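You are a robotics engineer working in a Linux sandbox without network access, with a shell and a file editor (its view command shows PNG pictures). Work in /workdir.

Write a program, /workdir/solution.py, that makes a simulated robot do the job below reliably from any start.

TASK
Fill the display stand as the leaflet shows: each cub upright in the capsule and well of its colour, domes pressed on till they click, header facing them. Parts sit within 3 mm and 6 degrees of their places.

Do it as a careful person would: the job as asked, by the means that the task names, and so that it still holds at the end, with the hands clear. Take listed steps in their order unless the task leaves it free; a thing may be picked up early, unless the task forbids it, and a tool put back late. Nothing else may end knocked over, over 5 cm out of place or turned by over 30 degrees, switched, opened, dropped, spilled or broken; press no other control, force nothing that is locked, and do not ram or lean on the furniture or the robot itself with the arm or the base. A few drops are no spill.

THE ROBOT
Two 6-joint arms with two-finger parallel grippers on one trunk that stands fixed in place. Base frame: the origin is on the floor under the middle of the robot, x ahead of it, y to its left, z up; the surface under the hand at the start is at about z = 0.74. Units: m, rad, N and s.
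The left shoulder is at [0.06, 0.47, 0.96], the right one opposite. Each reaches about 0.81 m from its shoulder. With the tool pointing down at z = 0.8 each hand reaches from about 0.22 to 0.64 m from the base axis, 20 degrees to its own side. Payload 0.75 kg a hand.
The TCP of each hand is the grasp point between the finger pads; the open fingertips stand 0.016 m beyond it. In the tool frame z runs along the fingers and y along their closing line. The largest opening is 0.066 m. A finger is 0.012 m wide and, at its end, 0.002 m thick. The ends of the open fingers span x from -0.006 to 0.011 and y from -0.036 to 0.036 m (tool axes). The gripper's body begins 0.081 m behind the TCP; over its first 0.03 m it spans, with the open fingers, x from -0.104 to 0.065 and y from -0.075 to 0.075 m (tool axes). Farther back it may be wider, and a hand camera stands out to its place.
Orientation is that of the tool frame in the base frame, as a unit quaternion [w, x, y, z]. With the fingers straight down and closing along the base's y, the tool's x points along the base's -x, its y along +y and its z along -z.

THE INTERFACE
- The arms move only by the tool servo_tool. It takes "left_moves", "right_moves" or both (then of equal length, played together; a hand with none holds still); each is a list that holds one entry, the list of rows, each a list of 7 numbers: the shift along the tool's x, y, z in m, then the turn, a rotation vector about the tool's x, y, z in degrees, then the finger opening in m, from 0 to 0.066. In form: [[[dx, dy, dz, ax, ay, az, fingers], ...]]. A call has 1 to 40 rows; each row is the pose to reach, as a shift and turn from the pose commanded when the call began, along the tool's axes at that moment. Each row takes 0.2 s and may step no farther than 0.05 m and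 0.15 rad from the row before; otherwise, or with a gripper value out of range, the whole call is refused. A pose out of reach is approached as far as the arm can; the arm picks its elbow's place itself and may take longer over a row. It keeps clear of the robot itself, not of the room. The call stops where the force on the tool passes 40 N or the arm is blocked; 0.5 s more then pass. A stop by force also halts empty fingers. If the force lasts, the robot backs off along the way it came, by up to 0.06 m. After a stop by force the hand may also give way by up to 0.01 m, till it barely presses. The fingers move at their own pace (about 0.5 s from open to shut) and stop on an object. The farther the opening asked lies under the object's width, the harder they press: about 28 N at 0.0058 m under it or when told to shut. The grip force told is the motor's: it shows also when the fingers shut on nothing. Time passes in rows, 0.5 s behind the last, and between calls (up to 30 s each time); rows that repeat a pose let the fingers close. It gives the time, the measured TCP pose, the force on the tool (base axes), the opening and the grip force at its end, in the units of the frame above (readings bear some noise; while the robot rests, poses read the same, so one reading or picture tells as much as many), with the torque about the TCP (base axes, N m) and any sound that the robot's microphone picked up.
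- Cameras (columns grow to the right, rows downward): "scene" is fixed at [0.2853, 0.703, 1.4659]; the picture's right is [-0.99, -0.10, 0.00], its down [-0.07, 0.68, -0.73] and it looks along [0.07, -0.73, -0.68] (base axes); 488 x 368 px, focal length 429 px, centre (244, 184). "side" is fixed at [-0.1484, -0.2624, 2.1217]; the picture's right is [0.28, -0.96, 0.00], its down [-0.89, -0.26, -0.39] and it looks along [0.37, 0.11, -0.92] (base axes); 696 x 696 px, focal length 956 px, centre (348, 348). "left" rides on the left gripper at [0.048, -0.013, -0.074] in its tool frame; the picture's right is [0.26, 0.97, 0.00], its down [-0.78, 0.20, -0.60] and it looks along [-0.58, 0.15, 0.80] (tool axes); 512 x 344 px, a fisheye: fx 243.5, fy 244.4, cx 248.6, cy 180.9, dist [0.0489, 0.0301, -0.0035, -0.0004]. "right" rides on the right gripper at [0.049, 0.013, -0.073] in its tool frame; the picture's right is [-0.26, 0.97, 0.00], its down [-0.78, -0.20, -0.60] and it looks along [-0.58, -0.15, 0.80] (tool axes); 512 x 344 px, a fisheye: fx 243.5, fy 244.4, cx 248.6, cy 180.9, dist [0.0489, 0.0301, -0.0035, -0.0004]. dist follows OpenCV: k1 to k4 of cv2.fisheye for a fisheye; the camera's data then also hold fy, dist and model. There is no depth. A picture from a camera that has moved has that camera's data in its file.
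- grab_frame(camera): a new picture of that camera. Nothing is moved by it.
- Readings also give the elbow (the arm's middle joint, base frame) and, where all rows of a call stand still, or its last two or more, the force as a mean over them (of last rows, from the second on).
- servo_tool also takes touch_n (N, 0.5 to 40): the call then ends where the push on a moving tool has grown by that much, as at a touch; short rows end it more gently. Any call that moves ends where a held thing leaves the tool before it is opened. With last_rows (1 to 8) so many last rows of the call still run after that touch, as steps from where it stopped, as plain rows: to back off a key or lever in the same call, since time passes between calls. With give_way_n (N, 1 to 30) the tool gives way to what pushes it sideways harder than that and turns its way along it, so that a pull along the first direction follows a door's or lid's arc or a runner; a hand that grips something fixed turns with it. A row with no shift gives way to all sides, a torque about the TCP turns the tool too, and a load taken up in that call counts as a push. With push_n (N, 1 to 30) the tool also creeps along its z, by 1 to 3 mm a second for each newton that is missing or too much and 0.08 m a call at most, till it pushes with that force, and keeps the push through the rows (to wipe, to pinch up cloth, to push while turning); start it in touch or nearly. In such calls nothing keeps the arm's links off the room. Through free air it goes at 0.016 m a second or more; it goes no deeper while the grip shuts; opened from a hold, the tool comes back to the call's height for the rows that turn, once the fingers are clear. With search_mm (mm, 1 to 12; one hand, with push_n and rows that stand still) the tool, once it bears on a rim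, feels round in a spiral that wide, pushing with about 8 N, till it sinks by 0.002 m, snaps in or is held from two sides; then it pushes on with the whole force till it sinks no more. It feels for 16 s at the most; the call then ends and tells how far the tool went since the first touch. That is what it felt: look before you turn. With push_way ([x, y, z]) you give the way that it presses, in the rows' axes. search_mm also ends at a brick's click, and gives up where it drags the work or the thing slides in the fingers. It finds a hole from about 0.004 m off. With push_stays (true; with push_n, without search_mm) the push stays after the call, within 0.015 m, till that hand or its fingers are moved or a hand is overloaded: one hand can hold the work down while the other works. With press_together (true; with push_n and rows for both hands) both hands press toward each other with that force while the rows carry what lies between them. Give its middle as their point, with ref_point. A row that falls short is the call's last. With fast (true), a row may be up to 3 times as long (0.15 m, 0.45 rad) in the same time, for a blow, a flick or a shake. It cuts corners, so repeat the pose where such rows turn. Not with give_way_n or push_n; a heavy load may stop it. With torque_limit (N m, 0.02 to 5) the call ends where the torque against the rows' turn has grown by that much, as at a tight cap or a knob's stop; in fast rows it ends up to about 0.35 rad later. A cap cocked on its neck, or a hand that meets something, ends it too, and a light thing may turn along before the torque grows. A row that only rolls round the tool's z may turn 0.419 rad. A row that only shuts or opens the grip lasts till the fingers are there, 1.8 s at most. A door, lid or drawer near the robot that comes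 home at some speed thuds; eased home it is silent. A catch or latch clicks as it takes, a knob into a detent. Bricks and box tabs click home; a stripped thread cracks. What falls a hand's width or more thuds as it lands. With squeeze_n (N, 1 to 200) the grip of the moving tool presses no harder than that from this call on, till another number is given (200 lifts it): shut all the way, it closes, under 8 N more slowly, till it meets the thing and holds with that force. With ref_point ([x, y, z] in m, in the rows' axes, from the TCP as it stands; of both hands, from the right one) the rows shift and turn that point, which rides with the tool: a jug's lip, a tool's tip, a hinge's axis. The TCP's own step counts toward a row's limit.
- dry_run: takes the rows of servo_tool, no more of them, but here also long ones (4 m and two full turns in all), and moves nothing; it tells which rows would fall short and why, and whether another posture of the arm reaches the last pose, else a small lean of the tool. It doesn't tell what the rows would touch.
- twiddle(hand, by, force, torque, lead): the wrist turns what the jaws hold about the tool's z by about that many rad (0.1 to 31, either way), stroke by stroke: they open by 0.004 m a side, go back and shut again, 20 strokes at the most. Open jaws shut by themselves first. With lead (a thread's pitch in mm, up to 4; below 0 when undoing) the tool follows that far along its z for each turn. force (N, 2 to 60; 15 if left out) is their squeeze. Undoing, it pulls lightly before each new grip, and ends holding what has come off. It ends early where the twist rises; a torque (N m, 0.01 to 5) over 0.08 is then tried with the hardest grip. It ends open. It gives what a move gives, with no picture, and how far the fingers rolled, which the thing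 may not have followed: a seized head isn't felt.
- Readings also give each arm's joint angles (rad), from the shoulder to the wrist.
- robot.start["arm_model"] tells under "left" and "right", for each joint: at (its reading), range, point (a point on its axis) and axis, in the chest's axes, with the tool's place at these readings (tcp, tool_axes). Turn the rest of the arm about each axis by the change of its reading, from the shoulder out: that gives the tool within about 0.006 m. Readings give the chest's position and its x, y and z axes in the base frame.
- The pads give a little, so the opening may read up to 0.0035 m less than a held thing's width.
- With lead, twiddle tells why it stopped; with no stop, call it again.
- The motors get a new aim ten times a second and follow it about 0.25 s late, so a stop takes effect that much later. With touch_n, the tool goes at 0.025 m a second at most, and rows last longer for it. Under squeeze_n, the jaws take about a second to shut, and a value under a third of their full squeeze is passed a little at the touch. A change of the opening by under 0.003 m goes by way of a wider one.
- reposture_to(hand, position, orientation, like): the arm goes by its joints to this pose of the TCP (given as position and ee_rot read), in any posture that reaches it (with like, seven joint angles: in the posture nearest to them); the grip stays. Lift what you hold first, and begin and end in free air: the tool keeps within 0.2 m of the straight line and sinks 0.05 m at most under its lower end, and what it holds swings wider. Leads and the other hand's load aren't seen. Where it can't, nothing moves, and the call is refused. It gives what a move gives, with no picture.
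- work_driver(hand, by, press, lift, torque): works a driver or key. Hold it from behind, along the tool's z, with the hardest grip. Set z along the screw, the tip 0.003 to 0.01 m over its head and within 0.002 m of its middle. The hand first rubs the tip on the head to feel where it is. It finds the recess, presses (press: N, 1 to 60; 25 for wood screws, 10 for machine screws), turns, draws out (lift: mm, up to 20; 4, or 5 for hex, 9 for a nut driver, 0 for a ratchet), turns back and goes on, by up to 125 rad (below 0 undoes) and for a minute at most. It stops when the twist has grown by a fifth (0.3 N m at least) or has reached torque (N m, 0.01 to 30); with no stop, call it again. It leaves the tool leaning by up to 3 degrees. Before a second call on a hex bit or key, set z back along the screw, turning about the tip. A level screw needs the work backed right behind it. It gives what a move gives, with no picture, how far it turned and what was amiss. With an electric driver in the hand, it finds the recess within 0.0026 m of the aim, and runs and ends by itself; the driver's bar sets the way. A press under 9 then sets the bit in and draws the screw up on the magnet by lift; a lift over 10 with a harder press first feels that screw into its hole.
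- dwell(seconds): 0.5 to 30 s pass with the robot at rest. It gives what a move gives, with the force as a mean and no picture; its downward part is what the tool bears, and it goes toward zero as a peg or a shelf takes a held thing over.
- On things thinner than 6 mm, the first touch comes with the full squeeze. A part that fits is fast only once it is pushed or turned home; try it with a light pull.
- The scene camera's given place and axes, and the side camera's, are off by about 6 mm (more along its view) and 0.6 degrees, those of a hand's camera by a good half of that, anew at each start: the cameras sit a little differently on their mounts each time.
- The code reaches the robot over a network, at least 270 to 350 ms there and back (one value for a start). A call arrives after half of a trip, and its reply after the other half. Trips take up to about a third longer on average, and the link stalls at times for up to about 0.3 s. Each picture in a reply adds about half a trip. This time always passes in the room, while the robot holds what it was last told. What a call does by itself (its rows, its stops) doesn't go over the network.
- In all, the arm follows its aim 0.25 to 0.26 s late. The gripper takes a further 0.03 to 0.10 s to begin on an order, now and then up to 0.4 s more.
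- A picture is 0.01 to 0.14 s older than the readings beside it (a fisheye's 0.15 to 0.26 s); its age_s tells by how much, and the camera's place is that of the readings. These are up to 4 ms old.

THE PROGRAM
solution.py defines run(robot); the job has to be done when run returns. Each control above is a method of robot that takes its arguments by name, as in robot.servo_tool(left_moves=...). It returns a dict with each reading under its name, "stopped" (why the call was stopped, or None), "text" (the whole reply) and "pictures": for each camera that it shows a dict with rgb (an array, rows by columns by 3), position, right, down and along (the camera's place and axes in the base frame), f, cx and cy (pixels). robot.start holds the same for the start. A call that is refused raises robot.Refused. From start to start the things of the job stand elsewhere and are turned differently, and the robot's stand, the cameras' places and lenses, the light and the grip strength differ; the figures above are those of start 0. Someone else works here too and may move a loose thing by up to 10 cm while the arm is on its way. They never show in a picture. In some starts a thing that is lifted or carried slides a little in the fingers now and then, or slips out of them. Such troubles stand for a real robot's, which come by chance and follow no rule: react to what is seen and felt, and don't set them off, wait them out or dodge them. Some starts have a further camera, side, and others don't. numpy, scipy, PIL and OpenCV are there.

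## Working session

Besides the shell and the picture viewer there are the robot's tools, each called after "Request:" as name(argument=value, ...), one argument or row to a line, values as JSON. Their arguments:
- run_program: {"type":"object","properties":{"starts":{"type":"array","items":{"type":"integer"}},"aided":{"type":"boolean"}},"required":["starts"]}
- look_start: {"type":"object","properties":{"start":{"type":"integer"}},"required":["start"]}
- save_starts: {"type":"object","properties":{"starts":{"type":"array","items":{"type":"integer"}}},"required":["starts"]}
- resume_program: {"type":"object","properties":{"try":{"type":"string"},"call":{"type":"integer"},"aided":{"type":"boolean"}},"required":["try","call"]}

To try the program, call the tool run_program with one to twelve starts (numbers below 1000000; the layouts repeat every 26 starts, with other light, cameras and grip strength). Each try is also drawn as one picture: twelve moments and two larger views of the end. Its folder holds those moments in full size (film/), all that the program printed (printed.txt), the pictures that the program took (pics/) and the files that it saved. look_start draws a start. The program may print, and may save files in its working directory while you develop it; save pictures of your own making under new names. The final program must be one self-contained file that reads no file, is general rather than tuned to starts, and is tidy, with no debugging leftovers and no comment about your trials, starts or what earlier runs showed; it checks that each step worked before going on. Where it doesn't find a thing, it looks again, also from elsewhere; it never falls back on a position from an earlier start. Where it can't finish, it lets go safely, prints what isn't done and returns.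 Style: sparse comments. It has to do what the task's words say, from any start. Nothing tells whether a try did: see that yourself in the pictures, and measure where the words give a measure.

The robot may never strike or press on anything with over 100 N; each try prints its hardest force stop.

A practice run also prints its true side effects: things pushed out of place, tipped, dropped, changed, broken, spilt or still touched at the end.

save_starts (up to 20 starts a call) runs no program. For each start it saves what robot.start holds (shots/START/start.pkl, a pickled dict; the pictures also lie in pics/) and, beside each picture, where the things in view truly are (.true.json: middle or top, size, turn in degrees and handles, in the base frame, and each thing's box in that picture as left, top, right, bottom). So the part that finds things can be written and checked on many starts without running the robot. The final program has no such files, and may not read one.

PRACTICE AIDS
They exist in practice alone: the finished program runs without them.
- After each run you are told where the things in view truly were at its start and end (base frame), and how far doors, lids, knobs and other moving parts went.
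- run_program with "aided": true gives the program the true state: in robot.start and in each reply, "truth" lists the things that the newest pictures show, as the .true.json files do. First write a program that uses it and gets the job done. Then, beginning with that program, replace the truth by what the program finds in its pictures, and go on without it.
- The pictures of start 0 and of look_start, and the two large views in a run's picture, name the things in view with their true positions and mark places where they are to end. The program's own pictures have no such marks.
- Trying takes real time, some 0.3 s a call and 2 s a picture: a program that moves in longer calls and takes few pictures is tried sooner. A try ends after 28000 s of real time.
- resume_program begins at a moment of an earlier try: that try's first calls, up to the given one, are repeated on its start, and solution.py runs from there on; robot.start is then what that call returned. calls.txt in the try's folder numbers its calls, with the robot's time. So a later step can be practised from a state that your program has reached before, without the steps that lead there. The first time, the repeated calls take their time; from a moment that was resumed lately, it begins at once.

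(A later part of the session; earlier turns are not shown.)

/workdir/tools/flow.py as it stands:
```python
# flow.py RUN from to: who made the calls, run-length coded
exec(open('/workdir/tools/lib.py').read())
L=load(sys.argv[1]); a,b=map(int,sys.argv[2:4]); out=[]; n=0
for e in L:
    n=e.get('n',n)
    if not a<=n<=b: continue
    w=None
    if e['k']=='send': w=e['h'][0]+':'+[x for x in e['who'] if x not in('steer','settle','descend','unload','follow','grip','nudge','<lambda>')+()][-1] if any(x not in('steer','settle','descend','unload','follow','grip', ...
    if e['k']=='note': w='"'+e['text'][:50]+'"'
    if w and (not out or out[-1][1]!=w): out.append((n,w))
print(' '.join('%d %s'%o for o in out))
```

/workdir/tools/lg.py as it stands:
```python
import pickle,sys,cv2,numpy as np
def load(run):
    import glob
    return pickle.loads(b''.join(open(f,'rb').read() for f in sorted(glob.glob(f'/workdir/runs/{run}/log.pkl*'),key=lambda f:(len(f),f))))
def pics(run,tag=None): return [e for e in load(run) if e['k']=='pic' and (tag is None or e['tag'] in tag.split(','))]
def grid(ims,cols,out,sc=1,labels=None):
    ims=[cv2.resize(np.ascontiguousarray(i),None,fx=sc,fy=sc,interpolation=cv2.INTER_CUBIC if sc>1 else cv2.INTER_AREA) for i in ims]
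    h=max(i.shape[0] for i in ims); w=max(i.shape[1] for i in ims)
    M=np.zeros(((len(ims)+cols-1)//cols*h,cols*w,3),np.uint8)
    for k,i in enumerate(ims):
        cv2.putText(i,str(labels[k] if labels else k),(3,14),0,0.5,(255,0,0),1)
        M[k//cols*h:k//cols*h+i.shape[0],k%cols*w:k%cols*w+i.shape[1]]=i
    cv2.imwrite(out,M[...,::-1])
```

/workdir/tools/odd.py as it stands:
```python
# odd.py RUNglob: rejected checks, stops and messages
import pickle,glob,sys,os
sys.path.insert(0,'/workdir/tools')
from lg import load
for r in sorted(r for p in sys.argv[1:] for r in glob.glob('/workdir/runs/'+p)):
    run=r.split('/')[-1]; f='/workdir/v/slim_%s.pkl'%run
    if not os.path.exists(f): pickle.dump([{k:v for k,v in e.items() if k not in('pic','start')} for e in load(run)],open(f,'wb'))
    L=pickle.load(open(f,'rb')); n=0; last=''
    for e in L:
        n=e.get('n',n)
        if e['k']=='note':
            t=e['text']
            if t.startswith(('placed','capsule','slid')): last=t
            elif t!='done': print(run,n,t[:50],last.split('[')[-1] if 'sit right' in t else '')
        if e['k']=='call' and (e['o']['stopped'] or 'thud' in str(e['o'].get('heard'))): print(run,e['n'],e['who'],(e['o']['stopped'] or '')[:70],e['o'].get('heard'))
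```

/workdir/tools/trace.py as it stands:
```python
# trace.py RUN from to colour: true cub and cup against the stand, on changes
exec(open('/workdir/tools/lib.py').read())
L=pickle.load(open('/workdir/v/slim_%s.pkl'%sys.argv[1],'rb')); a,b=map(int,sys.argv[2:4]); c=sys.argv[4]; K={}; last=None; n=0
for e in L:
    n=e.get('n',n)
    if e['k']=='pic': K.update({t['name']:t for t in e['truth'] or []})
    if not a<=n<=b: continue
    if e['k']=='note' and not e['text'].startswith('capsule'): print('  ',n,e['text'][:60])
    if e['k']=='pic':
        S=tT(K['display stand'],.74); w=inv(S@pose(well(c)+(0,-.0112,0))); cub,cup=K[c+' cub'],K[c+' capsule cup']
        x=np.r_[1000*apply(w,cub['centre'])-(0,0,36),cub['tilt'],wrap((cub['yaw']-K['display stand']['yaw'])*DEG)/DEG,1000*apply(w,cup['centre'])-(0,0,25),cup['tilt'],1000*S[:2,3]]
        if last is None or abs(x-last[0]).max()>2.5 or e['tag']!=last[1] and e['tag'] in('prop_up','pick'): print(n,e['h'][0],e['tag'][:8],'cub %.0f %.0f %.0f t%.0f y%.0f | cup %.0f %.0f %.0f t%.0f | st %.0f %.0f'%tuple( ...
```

Request:
run_program(
  starts=[60,74,90,52,53,57,65,68,71,77],
  aided=true,
)

```text
start 60: the program ran to its end; ended at 1117 s after 482 calls; force stops 0; side effects: none; picture: runs/041_start60/film.png
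truly, at the start (base frame, m): display stand middle [0.465, 0.119, 0.759], turned -90.0 degrees; well insert middle [0.341, 0.037, 0.747], turned -100.0 degrees; header card middle [0.554, 0.349, 0.801], turned -112.0 degrees; pink capsule cup middle [0.565, 0.117, 0.751], turned 164.0 degrees; pink cub middle [0.316, 0.366, 0.762], turned -10.0 degrees; blue capsule cup middle [0.586, 0.015, 0.751], turned 91.0 degrees; blue cub middle [0.63, 0.333, 0.758], turned 106.0 degrees; yellow capsule cup middle [0.454, -0.046, 0.751], turned 32.0 degrees; yellow cub middle [0.473, 0.474, 0.758], turned 52.0 degrees; capsule dome middle [0.522, -0.225, 0.759], turned 81.0 degrees; capsule dome middle [0.439, -0.154, 0.759], turned -75.0 degrees; capsule dome middle [0.312, -0.331, 0.755], turned -118.0 degrees; capsule tray middle [0.44, -0.2, 0.748], turned -90.0 degrees; cub tray middle [0.329, 0.309, 0.748], turned -82.0 degrees; card holder middle [0.553, 0.35, 0.752], turned -112.0 degrees; leaflet middle [0.745, -0.005, 0.873], turned -85.0 degrees
truly, at the end (base frame, m): display stand middle [0.467, 0.118, 0.759], turned -90.0 degrees; well insert middle [0.455, 0.118, 0.755], turned -90.0 degrees; header card middle [0.502, 0.118, 0.803], turned -90.0 degrees; pink capsule cup middle [0.455, 0.186, 0.765], turned -135.0 degrees; pink cub middle [0.455, 0.186, 0.776], turned -89.0 degrees; blue capsule cup middle [0.455, 0.118, 0.765], turned 162.0 degrees; blue cub middle [0.455, 0.117, 0.776], turned -90.0 degrees; yellow capsule cup middle [0.455, 0.05, 0.765], turned -5.0 degrees; yellow cub middle [0.454, 0.05, 0.776], turned -91.0 degrees; capsule dome middle [0.455, 0.118, 0.787], turned 171.0 degrees; capsule dome middle [0.455, 0.186, 0.787], turned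 84.0 degrees; capsule dome middle [0.455, 0.05, 0.787], turned 176.0 degrees; cub tray middle [0.329, 0.309, 0.748], turned -82.0 degrees; road wheel middle [0.405, 0.749, 0.751], turned -90.0 degrees; drive gear middle [0.472, 0.745, 0.757], turned 30.0 degrees; card holder middle [0.553, 0.35, 0.752], turned -112.0 degrees
the blue cub is not in the left hand
done
calls 482 cpu 97 t 1116.5 MB 360

start 74: the program ran to its end; ended at 1304 s after 574 calls; force stops 0; side effects: none; picture: runs/041_start74/film.png
truly, at the start (base frame, m): display stand middle [0.558, -0.004, 0.759], turned 45.0 degrees; well insert middle [0.37, -0.015, 0.747], turned -93.0 degrees; header card middle [0.615, 0.273, 0.801], turned -99.0 degrees; pink capsule cup middle [0.329, -0.178, 0.751], turned 106.0 degrees; pink cub middle [0.352, 0.204, 0.758], turned -173.0 degrees; blue capsule cup middle [0.615, -0.161, 0.751], turned 72.0 degrees; blue cub middle [0.514, 0.177, 0.762], turned 3.0 degrees; yellow capsule cup middle [0.439, -0.328, 0.755], turned 94.0 degrees; yellow cub middle [0.764, 0.267, 0.758], turned -110.0 degrees; capsule dome middle [0.458, -0.175, 0.755], turned 109.0 degrees; capsule dome middle [0.529, -0.288, 0.759], turned 145.0 degrees; capsule dome middle [0.608, -0.336, 0.759], turned -15.0 degrees; capsule tray middle [0.511, -0.336, 0.748], turned -94.0 degrees; cub tray middle [0.494, 0.24, 0.748], turned -85.0 degrees
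truly, at the end (base frame, m): display stand middle [0.562, -0.001, 0.759], turned 45.0 degrees; well insert middle [0.571, -0.01, 0.755], turned 45.0 degrees; header card middle [0.536, 0.025, 0.803], turned 45.0 degrees; pink capsule cup middle [0.523, -0.057, 0.765], turned -30.0 degrees; pink cub middle [0.523, -0.059, 0.776], turned 44.0 degrees; blue capsule cup middle [0.571, -0.009, 0.765], turned 119.0 degrees; blue cub middle [0.572, -0.01, 0.776], turned 45.0 degrees; yellow capsule cup middle [0.619, 0.038, 0.765], turned -3.0 degrees; yellow cub middle [0.62, 0.038, 0.776], turned 46.0 degrees; capsule dome middle [0.523, -0.057, 0.787], turned 17.0 degrees; capsule dome middle [0.571, -0.009, 0.787], turned 124.0 degrees; capsule dome middle [0.619, 0.038, 0.787], turned 68.0 degrees; capsule tray middle [0.511, -0.336, 0.748], turned -94.0 degrees; cub tray middle [0.494, 0.24, 0.748], turned -85.0 degrees
done
calls 574 cpu 107 t 1303.5 MB 467

start 90: the program ran to its end; ended at 1021 s after 445 calls; force stops 0; side effects: none; picture: runs/041_start90/film.png
truly, at the start (base frame, m): display stand middle [0.424, -0.063, 0.759], turned -107.0 degrees; well insert middle [0.288, -0.09, 0.747], turned 97.0 degrees; header card middle [0.561, 0.215, 0.801], turned -102.0 degrees; pink capsule cup middle [0.486, -0.272, 0.755], turned 101.0 degrees; pink cub middle [0.286, 0.102, 0.758], turned -9.0 degrees; blue capsule cup middle [0.483, -0.355, 0.755], turned -130.0 degrees; blue cub middle [0.405, 0.223, 0.762], turned 75.0 degrees; yellow capsule cup middle [0.527, -0.491, 0.751], turned 160.0 degrees; yellow cub middle [0.59, 0.051, 0.758], turned 29.0 degrees; capsule dome middle [0.334, -0.274, 0.759], turned 35.0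 degrees; capsule dome middle [0.59, -0.1, 0.755], turned -68.0 degrees; capsule dome middle [0.669, -0.422, 0.755], turned 140.0 degrees; capsule tray middle [0.409, -0.337, 0.748], turned -94.0 degrees; cub tray middle [0.42, 0.201, 0.748], turned -106.0 degrees; card holder middle [0.56, 0.216, 0.752], turned -102.0 degrees
truly, at the end (base frame, m): display stand middle [0.425, -0.062, 0.759], turned -107.0 degrees; well insert middle [0.414, -0.058, 0.755], turned -107.0 degrees; header card middle [0.459, -0.072, 0.803], turned -107.0 degrees; pink capsule cup middle [0.433, 0.007, 0.765], turned 87.0 degrees; pink cub middle [0.433, 0.008, 0.776], turned -105.0 degrees; blue capsule cup middle [0.413, -0.058, 0.765], turned 133.0 degrees; blue cub middle [0.412, -0.058, 0.776], turned -106.0 degrees; yellow capsule cup middle [0.394, -0.123, 0.765], turned -8.0 degrees; yellow cub middle [0.394, -0.122, 0.776], turned -107.0 degrees; capsule dome middle [0.433, 0.007, 0.787], turned -2.0 degrees; capsule dome middle [0.413, -0.058, 0.787], turned 5.0 degrees; capsule dome middle [0.394, -0.123, 0.787], turned -98.0 degrees; capsule tray middle [0.409, -0.337, 0.748], turned -94.0 degrees; cub tray middle [0.42, 0.201, 0.748], turned -106.0 degrees
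the insert is not in the right hand
done
calls 445 cpu 70 t 1020.8 MB 353

start 52: the program ran to its end; ended at 1249 s after 523 calls; force stops 0; side effects: none; picture: runs/041_start52/film.png
truly, at the start (base frame, m): display stand middle [0.499, -0.067, 0.759], turned -19.0 degrees; well insert middle [0.317, -0.052, 0.747], turned -81.0 degrees; header card middle [0.597, 0.255, 0.801], turned -64.0 degrees; pink capsule cup middle [0.548, -0.2, 0.751], turned -144.0 degrees; pink cub middle [0.327, 0.148, 0.758], turned -54.0 degrees; blue capsule cup middle [0.381, -0.489, 0.751], turned -74.0 degrees; blue cub middle [0.501, 0.056, 0.758], turned 168.0 degrees; yellow capsule cup middle [0.599, -0.467, 0.751], turned 86.0 degrees; yellow cub middle [0.379, 0.318, 0.75], turned 78.0 degrees; capsule dome middle [0.263, -0.267, 0.755], turned 142.0 degrees; capsule dome middle [0.43, -0.331, 0.759], turned 171.0 degrees; capsule dome middle [0.516, -0.388, 0.759], turned -90.0 degrees; capsule tray middle [0.44, -0.35, 0.748], turned -90.0 degrees; cub tray middle [0.454, 0.213, 0.748], turned -103.0 degrees; card holder middle [0.596, 0.254, 0.752], turned -64.0 degrees; leaflet middle [0.762, -0.167, 0.873], turned -98.0 degrees
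truly, at the end (base frame, m): display stand middle [0.532, -0.114, 0.759], turned -18.0 degrees; well insert middle [0.529, -0.125, 0.755], turned -18.0 degrees; header card middle [0.542, -0.08, 0.803], turned -18.0 degrees; pink capsule cup middle [0.464, -0.104, 0.765], turned -143.0 degrees; pink cub middle [0.464, -0.105, 0.776], turned -19.0 degrees; blue capsule cup middle [0.529, -0.125, 0.765], turned -173.0 degrees; blue cub middle [0.529, -0.125, 0.776], turned -18.0 degrees; yellow capsule cup middle [0.594, -0.146, 0.765], turned 146.0 degrees; yellow cub middle [0.594, -0.147, 0.776], turned -18.0 degrees; capsule dome middle [0.529, -0.125, 0.787], turned -49.0 degrees; capsule dome middle [0.594, -0.146, 0.787], turned 41.0 degrees; capsule dome middle [0.464, -0.104, 0.787], turned -79.0 degrees; capsule tray middle [0.44, -0.35, 0.748], turned -90.0 degrees; gear tray middle [0.44, 0.655, 0.748], turned -90.0 degrees; cub tray middle [0.454, 0.213, 0.748], turned -103.0 degrees
done
calls 523 cpu 109 t 1249.2 MB 397

start 53: the program ran to its end; ended at 821 s after 376 calls; force stops 0; side effects: none; picture: runs/041_start53/film.png
truly, at the start (base frame, m): display stand middle [0.427, 0.07, 0.759], turned -102.0 degrees; well insert middle [0.26, 0.033, 0.747], turned -80.0 degrees; header card middle [0.487, 0.373, 0.801], turned -86.0 degrees; pink capsule cup middle [0.409, -0.151, 0.755], turned -90.0 degrees; pink cub middle [0.221, 0.264, 0.758], turned 34.0 degrees; blue capsule cup middle [0.485, -0.151, 0.755], turned -90.0 degrees; blue cub middle [0.243, 0.324, 0.758], turned -130.0 degrees; yellow capsule cup middle [0.381, -0.337, 0.751], turned -67.0 degrees; yellow cub middle [0.464, 0.24, 0.758], turned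 -5.0 degrees; capsule dome middle [0.363, -0.232, 0.759], turned 149.0 degrees; capsule dome middle [0.222, -0.134, 0.755], turned 105.0 degrees; capsule dome middle [0.453, -0.222, 0.759], turned -90.0 degrees; capsule tray middle [0.409, -0.189, 0.748], turned -90.0 degrees; cub tray middle [0.37, 0.35, 0.748], turned -90.0 degrees; card holder middle [0.485, 0.373, 0.752], turned -86.0 degrees; leaflet middle [0.694, 0.042, 0.873], turned -83.0 degrees
truly, at the end (base frame, m): display stand middle [0.428, 0.072, 0.759], turned -103.0 degrees; well insert middle [0.417, 0.075, 0.755], turned -103.0 degrees; header card middle [0.463, 0.064, 0.803], turned -103.0 degrees; pink capsule cup middle [0.432, 0.141, 0.765], turned 6.0 degrees; pink cub middle [0.432, 0.142, 0.776], turned -99.0 degrees; blue capsule cup middle [0.417, 0.075, 0.765], turned -13.0 degrees; blue cub middle [0.417, 0.075, 0.776], turned -103.0 degrees; yellow capsule cup middle [0.402, 0.008, 0.765], turned 138.0 degrees; yellow cub middle [0.401, 0.008, 0.776], turned -104.0 degrees; capsule dome middle [0.402, 0.008, 0.787], turned -34.0 degrees; capsule dome middle [0.432, 0.141, 0.787], turned 2.0 degrees; capsule dome middle [0.417, 0.075, 0.787], turned -114.0 degrees; cub tray middle [0.37, 0.35, 0.748], turned -90.0 degrees; card holder middle [0.485, 0.373, 0.752], turned -86.0 degrees; road wheel middle [0.355, 0.749, 0.751], turned -90.0 degrees; drive gear middle [0.422, 0.745, 0.757], turned 30.0 degrees
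done
calls 376 cpu 60 t 821.1 MB 360

start 57: the program ran to its end; ended at 1278 s after 546 calls; force stops 0; side effects: none; picture: runs/041_start57/film.png
truly, at the start (base frame, m): display stand middle [0.489, 0.004, 0.759], turned 50.0 degrees; well insert middle [0.333, 0.003, 0.747], turned -94.0 degrees; header card middle [0.561, 0.296, 0.801], turned -61.0 degrees; pink capsule cup middle [0.525, -0.163, 0.751], turned -1.0 degrees; pink cub middle [0.264, -0.012, 0.758], turned 92.0 degrees; blue capsule cup middle [0.621, -0.426, 0.751], turned -168.0 degrees; blue cub middle [0.439, 0.299, 0.762], turned -173.0 degrees; yellow capsule cup middle [0.365, -0.367, 0.755], turned -47.0 degrees; yellow cub middle [0.379, 0.258, 0.762], turned -105.0 degrees; capsule dome middle [0.277, -0.204, 0.755], turned -105.0 degrees; capsule dome middle [0.377, -0.162, 0.755], turned 142.0 degrees; capsule dome middle [0.363, -0.267, 0.759], turned -106.0 degrees; cub tray middle [0.408, 0.251, 0.748], turned -86.0 degrees; capsule tray middle [0.44, -0.3, 0.748], turned -90.0 degrees; card holder middle [0.559, 0.296, 0.752], turned -61.0 degrees
truly, at the end (base frame, m): display stand middle [0.459, 0.031, 0.759], turned 38.0 degrees; well insert middle [0.466, 0.023, 0.755], turned 38.0 degrees; header card middle [0.437, 0.059, 0.803], turned 38.0 degrees; pink capsule cup middle [0.412, -0.019, 0.765], turned -69.0 degrees; pink cub middle [0.411, -0.019, 0.776], turned 39.0 degrees; blue capsule cup middle [0.466, 0.023, 0.765], turned -110.0 degrees; blue cub middle [0.465, 0.023, 0.776], turned 36.0 degrees; yellow capsule cup middle [0.519, 0.064, 0.765], turned -96.0 degrees; yellow cub middle [0.52, 0.064, 0.776], turned 40.0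 degrees; capsule dome middle [0.519, 0.064, 0.787], turned 131.0 degrees; capsule dome middle [0.466, 0.023, 0.787], turned -129.0 degrees; capsule dome middle [0.412, -0.019, 0.787], turned 113.0 degrees; road wheel middle [0.405, 0.649, 0.751], turned -90.0 degrees; drive gear middle [0.472, 0.645, 0.757], turned 30.0 degrees; capsule tray middle [0.44, -0.3, 0.748], turned -90.0 degrees; gear tray middle [0.44, 0.705, 0.748], turned -90.0 degrees
the card is not in the right hand
the fingers got no good hold of the card
the fingers got no good hold of the card
the fingers got no good hold of the card
done
calls 546 cpu 120 t 1277.8 MB 509

start 65: the program ran to its end; ended at 1599 s after 637 calls; force stops 0; side effects: none; picture: runs/041_start65/film.png
truly, at the start (base frame, m): display stand middle [0.487, -0.016, 0.759], turned 176.0 degrees; well insert middle [0.308, -0.029, 0.747], turned 82.0 degrees; header card middle [0.588, 0.235, 0.801], turned -77.0 degrees; pink capsule cup middle [0.574, -0.229, 0.751], turned 35.0 degrees; pink cub middle [0.29, 0.318, 0.758], turned -136.0 degrees; blue capsule cup middle [0.48, -0.196, 0.751], turned -166.0 degrees; blue cub middle [0.309, 0.241, 0.758], turned -37.0 degrees; yellow capsule cup middle [0.362, -0.372, 0.755], turned -76.0 degrees; yellow cub middle [0.497, 0.127, 0.758], turned 179.0 degrees; capsule dome middle [0.26, -0.373, 0.755], turned 106.0 degrees; capsule dome middle [0.337, -0.482, 0.755], turned 176.0 degrees; capsule dome middle [0.516, -0.354, 0.759], turned 22.0 degrees; capsule tray middle [0.44, -0.35, 0.748], turned -90.0 degrees; cub tray middle [0.42, 0.2, 0.748], turned -90.0 degrees; leaflet middle [0.767, -0.172, 0.873], turned -93.0 degrees; card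 holder middle [0.586, 0.235, 0.752], turned -77.0 degrees
truly, at the end (base frame, m): display stand middle [0.49, -0.012, 0.759], turned 176.0 degrees; well insert middle [0.491, 0.0, 0.755], turned 176.0 degrees; header card middle [0.588, 0.235, 0.801], turned -77.0 degrees; pink capsule cup middle [0.559, -0.005, 0.765], turned 29.0 degrees; pink cub middle [0.559, -0.004, 0.776], turned 173.0 degrees; blue capsule cup middle [0.491, 0.0, 0.765], turned 117.0 degrees; blue cub middle [0.3, -0.032, 0.758], turned 60.0 degrees; yellow capsule cup middle [0.423, 0.005, 0.765], turned 112.0 degrees; yellow cub middle [0.497, 0.127, 0.758], turned 179.0 degrees; capsule dome middle [0.26, -0.373, 0.755], turned 106.0 degrees; capsule dome middle [0.337, -0.482, 0.755], turned 176.0 degrees; capsule dome middle [0.516, -0.354, 0.759], turned 22.0 degrees; road wheel middle [0.405, 0.599, 0.751], turned -90.0 degrees; drive gear middle [0.472, 0.595, 0.757], turned 30.0 degrees; gear tray middle [0.44, 0.655, 0.748], turned -90.0 degrees; capsule tray middle [0.44, -0.35, 0.748], turned -90.0 degrees
the blue cub does not sit right
the blue cub has upset its cup
the blue cub does not sit right
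the blue cub could not be made out
the blue cub has upset its cup
the blue cub does not sit right
the blue cub could not be put in place
not done: blue cub, yellow cub, pink dome, blue dome, yellow dome, card
calls 637 cpu 134 t 1599.0 MB 382

start 68: the program ran to its end; ended at 1133 s after 475 calls; force stops 0; side effects: none; picture: runs/041_start68/film.png
truly, at the start (base frame, m): display stand middle [0.415, -0.003, 0.759], turned -170.0 degrees; well insert middle [0.24, -0.025, 0.747], turned 95.0 degrees; header card middle [0.504, 0.206, 0.801], turned -74.0 degrees; pink capsule cup middle [0.441, -0.163, 0.751], turned 33.0 degrees; pink cub middle [0.343, 0.196, 0.762], turned -157.0 degrees; blue capsule cup middle [0.318, -0.485, 0.751], turned -128.0 degrees; blue cub middle [0.594, 0.171, 0.758], turned 172.0 degrees; yellow capsule cup middle [0.322, -0.189, 0.751], turned 99.0 degrees; yellow cub middle [0.411, 0.091, 0.758], turned 77.0 degrees; capsule dome middle [0.221, -0.307, 0.755], turned 113.0 degrees; capsule dome middle [0.304, -0.401, 0.759], turned -70.0 degrees; capsule dome middle [0.414, -0.483, 0.755], turned -166.0 degrees; cub tray middle [0.361, 0.195, 0.748], turned -88.0 degrees; capsule tray middle [0.39, -0.35, 0.748], turned -90.0 degrees; card holder middle [0.502, 0.205, 0.752], turned -74.0 degrees; leaflet middle [0.701, -0.163, 0.873], turned -92.0 degrees
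truly, at the end (base frame, m): display stand middle [0.416, -0.003, 0.759], turned -170.0 degrees; well insert middle [0.415, 0.009, 0.755], turned -170.0 degrees; header card middle [0.422, -0.038, 0.803], turned -170.0 degrees; pink capsule cup middle [0.481, 0.021, 0.765], turned -58.0 degrees; pink cub middle [0.481, 0.022, 0.776], turned -170.0 degrees; blue capsule cup middle [0.415, 0.009, 0.765], turned 149.0 degrees; blue cub middle [0.415, 0.009, 0.776], turned -170.0 degrees; yellow capsule cup middle [0.348, -0.003, 0.765], turned -104.0 degrees; yellow cub middle [0.348, -0.003, 0.776], turned -170.0 degrees; capsule dome middle [0.481, 0.021, 0.787], turned -41.0 degrees; capsule dome middle [0.415, 0.009, 0.787], turned 111.0 degrees; capsule dome middle [0.348, -0.003, 0.787], turned 125.0 degrees; road wheel middle [0.355, 0.599, 0.751], turned -90.0 degrees; drive gear middle [0.422, 0.595, 0.757], turned 30.0 degrees; capsule tray middle [0.39, -0.35, 0.748], turned -90.0 degrees; gear tray middle [0.39, 0.655, 0.748], turned -90.0 degrees
the blue dome is not in the right hand
done
calls 475 cpu 84 t 1132.6 MB 473

start 71: the program ran to its end; ended at 1156 s after 531 calls; force stops 0; side effects: none; picture: runs/041_start71/film.png
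truly, at the start (base frame, m): display stand middle [0.445, 0.037, 0.759], turned -94.0 degrees; well insert middle [0.305, 0.053, 0.747], turned 103.0 degrees; header card middle [0.541, 0.305, 0.801], turned -105.0 degrees; pink capsule cup middle [0.512, -0.192, 0.755], turned 93.0 degrees; pink cub middle [0.6, 0.022, 0.758], turned 28.0 degrees; blue capsule cup middle [0.259, -0.105, 0.751], turned -88.0 degrees; blue cub middle [0.618, 0.201, 0.758], turned -178.0 degrees; yellow capsule cup middle [0.412, -0.233, 0.755], turned 66.0 degrees; yellow cub middle [0.313, 0.189, 0.758], turned 24.0 degrees; capsule dome middle [0.592, -0.095, 0.755], turned -62.0 degrees; capsule dome middle [0.597, -0.359, 0.755], turned -112.0 degrees; capsule dome middle [0.496, -0.385, 0.755], turned -106.0 degrees; cub tray middle [0.42, 0.3, 0.748], turned -90.0 degrees; card holder middle [0.539, 0.305, 0.752], turned -105.0 degrees; capsule tray middle [0.44, -0.25, 0.748], turned -90.0 degrees; leaflet middle [0.768, -0.004, 0.873], turned -87.0 degrees
truly, at the end (base frame, m): display stand middle [0.45, 0.039, 0.759], turned -94.0 degrees; well insert middle [0.439, 0.04, 0.755], turned -93.0 degrees; header card middle [0.487, 0.037, 0.803], turned -94.0 degrees; pink capsule cup middle [0.444, 0.108, 0.765], turned 72.0 degrees; pink cub middle [0.443, 0.114, 0.777], turned -97.0 degrees; blue capsule cup middle [0.439, 0.04, 0.765], turned -166.0 degrees; blue cub middle [0.439, 0.04, 0.776], turned -93.0 degrees; yellow capsule cup middle [0.435, -0.028, 0.765], turned -109.0 degrees; yellow cub middle [0.435, -0.028, 0.776], turned -93.0 degrees; capsule dome middle [0.444, 0.108, 0.787], turned 133.0 degrees; capsule dome middle [0.439, 0.04, 0.787], turned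 -6.0 degrees; capsule dome middle [0.435, -0.028, 0.787], turned -98.0 degrees; road wheel middle [0.405, 0.699, 0.751], turned -90.0 degrees; cub tray middle [0.42, 0.3, 0.748], turned -90.0 degrees; drive gear middle [0.472, 0.695, 0.757], turned 30.0 degrees; collar middle [0.404, 0.758, 0.75], turned -90.0 degrees
the pink dome did not click
done
calls 531 cpu 83 t 1156.3 MB 385

start 77: the program ran to its end; ended at 1102 s after 484 calls; force stops 0; side effects: none; picture: runs/041_start77/film.png
truly, at the start (base frame, m): display stand middle [0.366, 0.039, 0.759], turned -84.0 degrees; well insert middle [0.232, 0.008, 0.747], turned -92.0 degrees; header card middle [0.482, 0.307, 0.801], turned -88.0 degrees; pink capsule cup middle [0.413, -0.228, 0.755], turned -110.0 degrees; pink cub middle [0.21, 0.203, 0.758], turned -95.0 degrees; blue capsule cup middle [0.241, -0.3, 0.755], turned -110.0 degrees; blue cub middle [0.422, 0.217, 0.758], turned -85.0 degrees; yellow capsule cup middle [0.307, -0.384, 0.751], turned -78.0 degrees; yellow cub middle [0.492, 0.154, 0.758], turned 10.0 degrees; capsule dome middle [0.358, -0.124, 0.755], turned -146.0 degrees; capsule dome middle [0.313, -0.217, 0.759], turned -75.0 degrees; capsule dome middle [0.471, -0.056, 0.755], turned -38.0 degrees; capsule tray middle [0.34, -0.25, 0.748], turned -90.0 degrees; cub tray middle [0.32, 0.3, 0.748], turned -90.0 degrees; card holder middle [0.481, 0.307, 0.752], turned -88.0 degrees; leaflet middle [0.631, -0.091, 0.873], turned -87.0 degrees
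truly, at the end (base frame, m): display stand middle [0.366, 0.041, 0.759], turned -85.0 degrees; well insert middle [0.355, 0.04, 0.755], turned -85.0 degrees; header card middle [0.402, 0.045, 0.803], turned -85.0 degrees; pink capsule cup middle [0.348, 0.108, 0.765], turned 24.0 degrees; pink cub middle [0.348, 0.108, 0.776], turned -83.0 degrees; blue capsule cup middle [0.355, 0.04, 0.765], turned 138.0 degrees; blue cub middle [0.354, 0.039, 0.776], turned -84.0 degrees; yellow capsule cup middle [0.361, -0.028, 0.765], turned 142.0 degrees; yellow cub middle [0.36, -0.027, 0.776], turned -85.0 degrees; capsule dome middle [0.361, -0.028, 0.787], turned 57.0 degrees; capsule dome middle [0.355, 0.04, 0.787], turned 103.0 degrees; capsule dome middle [0.348, 0.108, 0.787], turned 20.0 degrees; road wheel middle [0.305, 0.699, 0.751], turned -90.0 degrees; cub tray middle [0.32, 0.3, 0.748], turned -90.0 degrees; drive gear middle [0.372, 0.695, 0.757], turned 30.0 degrees; capsule tray middle [0.34, -0.25, 0.748], turned -90.0 degrees
done
calls 484 cpu 78 t 1101.5 MB 373
```

```bash
cd /workdir && export OMP_NUM_THREADS=1 && df -h . | tail -1 && python3 tools/odd.py '041*' 2>&1 | cut -c1-170 | head -40; python3 tools/trace.py 041_start65 230 640 blue | head -120; python3 tools/flow.py 041_start65 230 640 | sed 's/[0-9]* [lr]:\(travel\|rise\) //g'
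```

```text
/dev/vda        252G  9.5G   72G  12% /
041_start57 440 the card is not in the right hand 
041_start57 461 the fingers got no good hold of the card 
041_start57 474 the fingers got no good hold of the card 
041_start57 485 the fingers got no good hold of the card 
041_start60 209 ['rise', 'steer', 'steer'] stopped in row 7 (left hand): the held thing left the tool; the comman None
041_start60 209 the blue cub is not in the left hand 
041_start65 272 the blue cub does not sit right 0.]
041_start65 335 the blue cub has upset its cup 
041_start65 428 the blue cub does not sit right 0.]
041_start65 487 the blue cub could not be made out 
041_start65 500 the blue cub has upset its cup 
041_start65 570 the blue cub does not sit right 0.]
041_start65 636 the blue cub could not be put in place 
041_start65 637 not done: blue cub, yellow cub, pink dome, blue do 
041_start68 344 ['rise', 'steer', 'steer'] stopped in row 8 (right hand): the held thing left the tool; the comma None
041_start68 344 the blue dome is not in the right hand 
041_start71 343 the pink dome did not click 
041_start90 50 ['rise', 'steer', 'steer'] stopped in row 6 (right hand): the held thing left the tool; the comma None
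041_start90 51 the insert is not in the right hand 
230 l approach cub 196 -232 -18 t0 y147 | cup -0 -1 0 t0 | st 488 -15
232 l pick cub 196 -232 -18 t0 y147 | cup -0 -1 0 t0 | st 488 -15
237 l pick cub 194 -232 27 t0 y146 | cup -0 -1 0 t0 | st 488 -15
240 l see_both cub -2 -5 44 t1 y1 | cup -0 -1 0 t0 | st 488 -15
243 l see_both cub 1 -3 20 t6 y0 | cup -0 -1 0 t0 | st 488 -15
245 l see_both cub -1 -4 6 t5 y0 | cup -0 -1 0 t0 | st 488 -15
250 l see_both cub -3 -2 3 t4 y0 | cup -0 -1 0 t0 | st 488 -15
255 l see_both cub -1 -3 9 t3 y0 | cup -0 -1 0 t0 | st 488 -15
258 l see_both cub -3 -2 2 t4 y1 | cup -1 0 1 t4 | st 488 -15
262 l see_both cub -1 -3 8 t3 y0 | cup -0 -1 0 t0 | st 488 -15
265 l see_both cub -3 -3 3 t5 y1 | cup -0 -1 1 t1 | st 488 -15
272 l check cub -3 5 1 t30 y1 | cup -0 -1 0 t0 | st 488 -15
   272 placed blue cub [0.]
   272 the blue cub does not sit right
279 r prop_up cub -3 5 1 t30 y1 | cup -0 -1 0 t0 | st 488 -15
291 r check cub -4 3 1 t35 y15 | cup -0 -1 0 t0 | st 488 -15
   291 placed blue cub [0.]
301 r prop_up cub -4 3 1 t35 y15 | cup -0 -1 0 t0 | st 488 -15
313 r check cub -3 2 -1 t46 y31 | cup -0 -1 0 t0 | st 488 -15
   313 placed blue cub [0.]
325 r pick cub -3 2 -1 t46 y31 | cup -0 -1 0 t0 | st 488 -15
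334 r pick cub -5 -5 54 t64 y18 | cup -1 -7 3 t13 | st 488 -15
   335 placed blue cup [5.  1.3 8.  0. ]
   335 the blue cub has upset its cup
338 r set_down cub 36 120 16 t9 y162 | cup -1 -7 3 t13 | st 488 -15
347 r approach cub 35 122 -18 t0 y158 | cup -1 -7 3 t13 | st 488 -15
349 r pick cub 35 122 -18 t0 y158 | cup -1 -7 3 t13 | st 488 -15
354 r pick cub 35 122 -18 t0 y158 | cup -0 -1 46 t1 | st 488 -15
356 r see_both cub 35 122 -18 t0 y158 | cup -2 3 46 t2 | st 488 -15
360 r see_both cub 35 122 -18 t0 y158 | cup -2 -3 27 t1 | st 488 -15
364 r see_both cub 35 122 -18 t0 y158 | cup 1 -1 14 t1 | st 488 -15
369 r see_both cub 35 122 -18 t0 y158 | cup 1 -1 1 t1 | st 488 -15
   373 placed blue cup [ 0.5  0.5  0.9 -0. ]
377 r pick cub 35 122 -18 t0 y158 | cup 1 -1 0 t0 | st 488 -15
385 r pick cub 34 119 28 t2 y158 | cup 1 -1 0 t0 | st 488 -15
388 r set_down cub 95 94 16 t1 y-75 | cup 1 -1 0 t0 | st 488 -15
398 l approach cub 92 92 -18 t0 y-76 | cup 1 -1 0 t0 | st 488 -15
400 l pick cub 92 92 -18 t0 y-76 | cup 1 -1 0 t0 | st 488 -15
407 l pick cub 92 91 27 t1 y-76 | cup 1 -1 0 t0 | st 488 -15
411 l see_both cub -1 -4 40 t0 y0 | cup 1 -1 0 t0 | st 488 -15
414 l see_both cub 2 -4 20 t5 y0 | cup 1 -1 0 t0 | st 488 -15
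418 l see_both cub -0 -3 10 t4 y1 | cup 1 -1 0 t0 | st 488 -15
421 l see_both cub -2 -3 3 t4 y1 | cup -0 -1 0 t0 | st 488 -15
428 l check cub 5 -3 1 t26 y7 | cup -0 -1 0 t0 | st 488 -15
   428 placed blue cub [0.]
   428 the blue cub does not sit right
434 l prop_up cub 5 -3 1 t26 y7 | cup -0 -1 0 t0 | st 488 -15
448 l check cub 5 -2 1 t28 y11 | cup -0 -1 0 t0 | st 488 -15
   448 placed blue cub [0.]
455 l prop_up cub 5 -2 1 t28 y11 | cup -0 -1 0 t0 | st 488 -15
466 l check cub 3 -3 -1 t42 y7 | cup -0 -1 0 t0 | st 489 -15
   466 placed blue cub [0.]
473 l prop_up cub 3 -3 -1 t42 y7 | cup -0 -1 0 t0 | st 489 -15
481 l check cub -6 -2 1 t84 y6 | cup -13 -3 6 t36 | st 489 -15
   481 placed blue cub [0.]
   487 the blue cub could not be made out
491 l pick cub -6 -2 1 t84 y6 | cup -13 -3 6 t36 | st 489 -15
499 l pick cub -7 -1 47 t95 y141 | cup -9 -3 4 t20 | st 489 -15
   500 placed blue cup [ 4.6  1.3 10.5  0.1]
   500 the blue cub has upset its cup
504 l set_down cub 195 -197 25 t2 y84 | cup -9 -3 4 t20 | st 489 -15
515 r approach cub 199 -199 -18 t0 y82 | cup -9 -3 4 t20 | st 489 -15
520 r pick cub 199 -199 -18 t0 y82 | cup -9 -3 4 t20 | st 489 -15
526 r pick cub 199 -199 -18 t0 y82 | cup -9 -2 50 t20 | st 489 -15
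528 r see_both cub 199 -199 -18 t0 y82 | cup -2 3 46 t3 | st 489 -15
532 r see_both cub 199 -199 -18 t0 y82 | cup 1 -2 26 t0 | st 489 -15
535 r see_both cub 199 -199 -18 t0 y82 | cup -1 1 13 t2 | st 489 -15
538 r see_both cub 199 -199 -18 t0 y82 | cup -0 0 1 t2 | st 489 -15
   542 placed blue cup [ 0.5  0.   1.7 -0. ]
547 l pick cub 199 -199 -18 t0 y82 | cup -0 -1 0 t0 | st 489 -15
552 l pick cub 198 -197 27 t0 y82 | cup -0 -1 0 t0 | st 489 -15
554 l see_both cub 3 -4 42 t2 y-1 | cup -0 -1 0 t0 | st 489 -15
557 l see_both cub -1 -1 19 t5 y-1 | cup -0 -1 0 t0 | st 489 -15
560 l see_both cub -2 -3 9 t5 y0 | cup -0 -1 0 t0 | st 489 -15
563 l see_both cub -3 -1 2 t8 y1 | cup -1 -1 1 t1 | st 489 -15
570 l check cub -3 2 1 t20 y0 | cup -1 -1 0 t0 | st 489 -15
   570 placed blue cub [0.]
   570 the blue cub does not sit right
577 r prop_up cub -3 2 1 t20 y0 | cup -1 -1 0 t0 | st 489 -15
587 r check cub -4 5 1 t30 y0 | cup -1 -1 0 t0 | st 489 -15
   587 placed blue cub [0.]
597 r prop_up cub -4 5 1 t30 y0 | cup -1 -1 0 t0 | st 489 -15
606 r check cub 2 2 -1 t50 y-13 | cup -0 -1 0 t0 | st 490 -12
   606 placed blue cub [0.]
617 r pick cub 2 2 -1 t50 y-13 | cup -0 -1 0 t0 | st 490 -12
626 r pick cub -3 -0 48 t52 y-12 | cup -0 -1 0 t0 | st 490 -12
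   627 placed blue cup [ 0.2  0.6  1.4 -0. ]
629 r set_down cub 184 45 24 t2 y-116 | cup -0 -1 0 t0 | st 490 -12
   636 the blue cub could not be put in place
   637 not done: blue cub, yellow cub, pink dome, blue dome, yellow
231 l:pick 234 l:take 242 l:glide 248 l:sink 251 l:put_in 252 l:glide 256 l:sink 259 l:put_in 260 l:glide 263 l:sink 266 l:release 272 "placed blue cub [0.]" 272 "the blue cub does not sit right" 280 r:prop_up 290 r:prop_up 291 "placed blue cub [0.]" 302 r:prop_up 312 r:prop_up 313 "placed blue cub [0.]" 324 r:pick 331 r:take 335 "placed blue cup [5.  1.3 8.  0. ]" 335 "the blue cub has upset its cup" 339 r:set_down 342 r:release 348 r:pick 351 r:take 358 r:glide 359 r:put_in 361 r:glide 367 r:sink 370 r:release 373 "placed blue cup [ 0.5  0.5  0.9 -0. ]" 376 r:pick 382 r:take 389 r:set_down 392 r:release 399 l:pick 404 l:take 413 l:glide 419 l:sink 422 l:release 428 "placed blue cub [0.]" 428 "the blue cub does not sit right" 435 l:prop_up 447 l:prop_up 448 "placed blue cub [0.]" 456 l:prop_up 465 l:prop_up 466 "placed blue cub [0.]" 474 l:prop_up 480 l:prop_up 481 "placed blue cub [0.]" 487 "the blue cub could not be made out" 490 l:pick 496 l:take 500 "placed blue cup [ 4.6  1.3 10.5  0.1]" 500 "the blue cub has upset its cup" 505 l:set_down 508 l:release 519 r:pick 523 r:take 530 r:glide 531 r:put_in 533 r:glide 536 r:sink 539 r:release 542 "placed blue cup [ 0.5  0.   1.7 -0. ]" 546 l:pick 549 l:take 556 l:glide 561 l:sink 564 l:release 570 "placed blue cub [0.]" 570 "the blue cub does not sit right" 578 r:prop_up 586 r:prop_up 587 "placed blue cub [0.]" 598 r:prop_up 605 r:prop_up 606 "placed blue cub [0.]" 616 r:pick 623 r:take 627 "placed blue cup [ 0.2  0.6  1.4 -0. ]" 630 r:set_down 633 r:release 636 "the blue cub could not be put in place"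 637 "not done: blue cub, yellow cub, pink dome, blue do"
```

```bash
cd /workdir && export OMP_NUM_THREADS=1 && python3 tools/trace.py 041_start71 190 531 pink | head -40; python3 tools/flow.py 041_start71 330 450 | sed 's/[0-9]* [lr]:\(travel\|rise\) //g'; python3 tools/flow.py 041_start57 380 546 | sed 's/[0-9]* [lr]:\(travel\|rise\) //g'
```

```text
191 l pick cub -132 -145 29 t1 y57 | cup -0 -1 0 t0 | st 445 37
193 l see_both cub 3 -0 46 t1 y-1 | cup -0 -1 0 t0 | st 445 37
196 l see_both cub 1 -1 22 t1 y-1 | cup -0 -1 0 t0 | st 445 37
199 l see_both cub -0 -3 9 t3 y0 | cup -0 -1 0 t0 | st 445 37
204 l see_both cub 1 -2 1 t2 y0 | cup -0 -2 1 t0 | st 445 37
   211 placed pink cub [1.1 0.8 1.4 1.9]
217 l pick cub 1 -2 0 t0 y1 | cup -0 -1 0 t0 | st 445 37
   261 placed blue cub [0.3 2.  1.2 1.9]
   311 placed yellow cub [ 1.2  0.8  1.2 -0.2]
336 r see_both cub -0 -1 0 t4 y2 | cup -1 1 1 t4 | st 445 37
   343 the pink dome did not click
347 r set_down cub 2 -1 0 t0 y2 | cup 1 -1 0 t0 | st 445 37
358 l pick cub 2 -1 0 t0 y2 | cup 1 -1 0 t0 | st 445 37
380 l see_both cub 2 -0 0 t1 y-2 | cup 1 0 1 t1 | st 445 37
   389 placed pink dome [ 1.   0.8  1.1 -0.6]
395 r pick cub 2 -0 0 t0 y0 | cup 1 0 0 t0 | st 445 37
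   420 placed blue dome [0.4 2.6 0.4 1.5]
   453 placed yellow dome [ 0.9  2.4  1.3 -0.5]
   501 slid [ 4.6 12.4  6.2 -0. ]
507 l see_both cub -6 -1 1 t24 y-3 | cup -0 0 0 t0 | st 450 39
   524 slid [0.3 0.  0.5 0.1]
   529 placed card [0.6 0.  1.1 0.1]
   531 done
330 r:glide 334 r:sink 337 r:bear_down 343 r:put_in 343 "the pink dome did not click" 348 r:set_down 351 r:release 357 l:pick 363 l:take 371 l:glide 372 l:put_in 374 l:glide 378 l:sink 381 l:put_in 382 "capsule pink dome [ 0.9  0.   1.8 -1.7]" 383 l:swivel 385 "capsule pink dome [ 1.1  0.   1.2 -0.3]" 386 l:release 389 "placed pink dome [ 1.   0.8  1.1 -0.6]" 394 r:pick 398 r:take 406 r:glide 407 r:put_in 409 r:glide 411 r:sink 414 r:bear_down 415 r:put_in 416 "capsule blue dome [0.3 2.4 1.2 1.2]" 417 r:release 420 "placed blue dome [0.4 2.6 0.4 1.5]" 423 r:pick 429 r:take 436 r:glide 437 r:put_in 439 r:glide 445 r:sink 448 r:put_in 449 "capsule yellow dome [ 0.8  2.2  1.6 -0.8]" 450 r:release
385 r:hand_over 387 r:take 388 l:hand_over 396 r:glide 412 r:sink 416 r:slide_home 418 "slid [ 4.7 12.1  7.5 -0.1]" 419 r:take 420 r:put_in 421 r:glide 431 r:sink 435 r:slide_home 437 "slid [ 4.6 12.6  6.2  0. ]" 438 r:take 439 r:put_in 440 r:glide 440 "the card is not in the right hand" 454 r:pick 458 r:take 459 r:release 461 "the fingers got no good hold of the card" 465 r:pick 471 r:take 472 r:release 474 "the fingers got no good hold of the card" 478 r:pick 482 r:take 483 r:release 485 "the fingers got no good hold of the card" 502 r:pick 505 r:take 506 r:pick 527 r:glide 534 r:sink 537 r:slide_home 539 "slid [ 0.6  0.9  1.5 -0.2]" 540 r:release 544 "placed card [ 0.9  0.6  0.3 -0. ]" 546 "done"
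```

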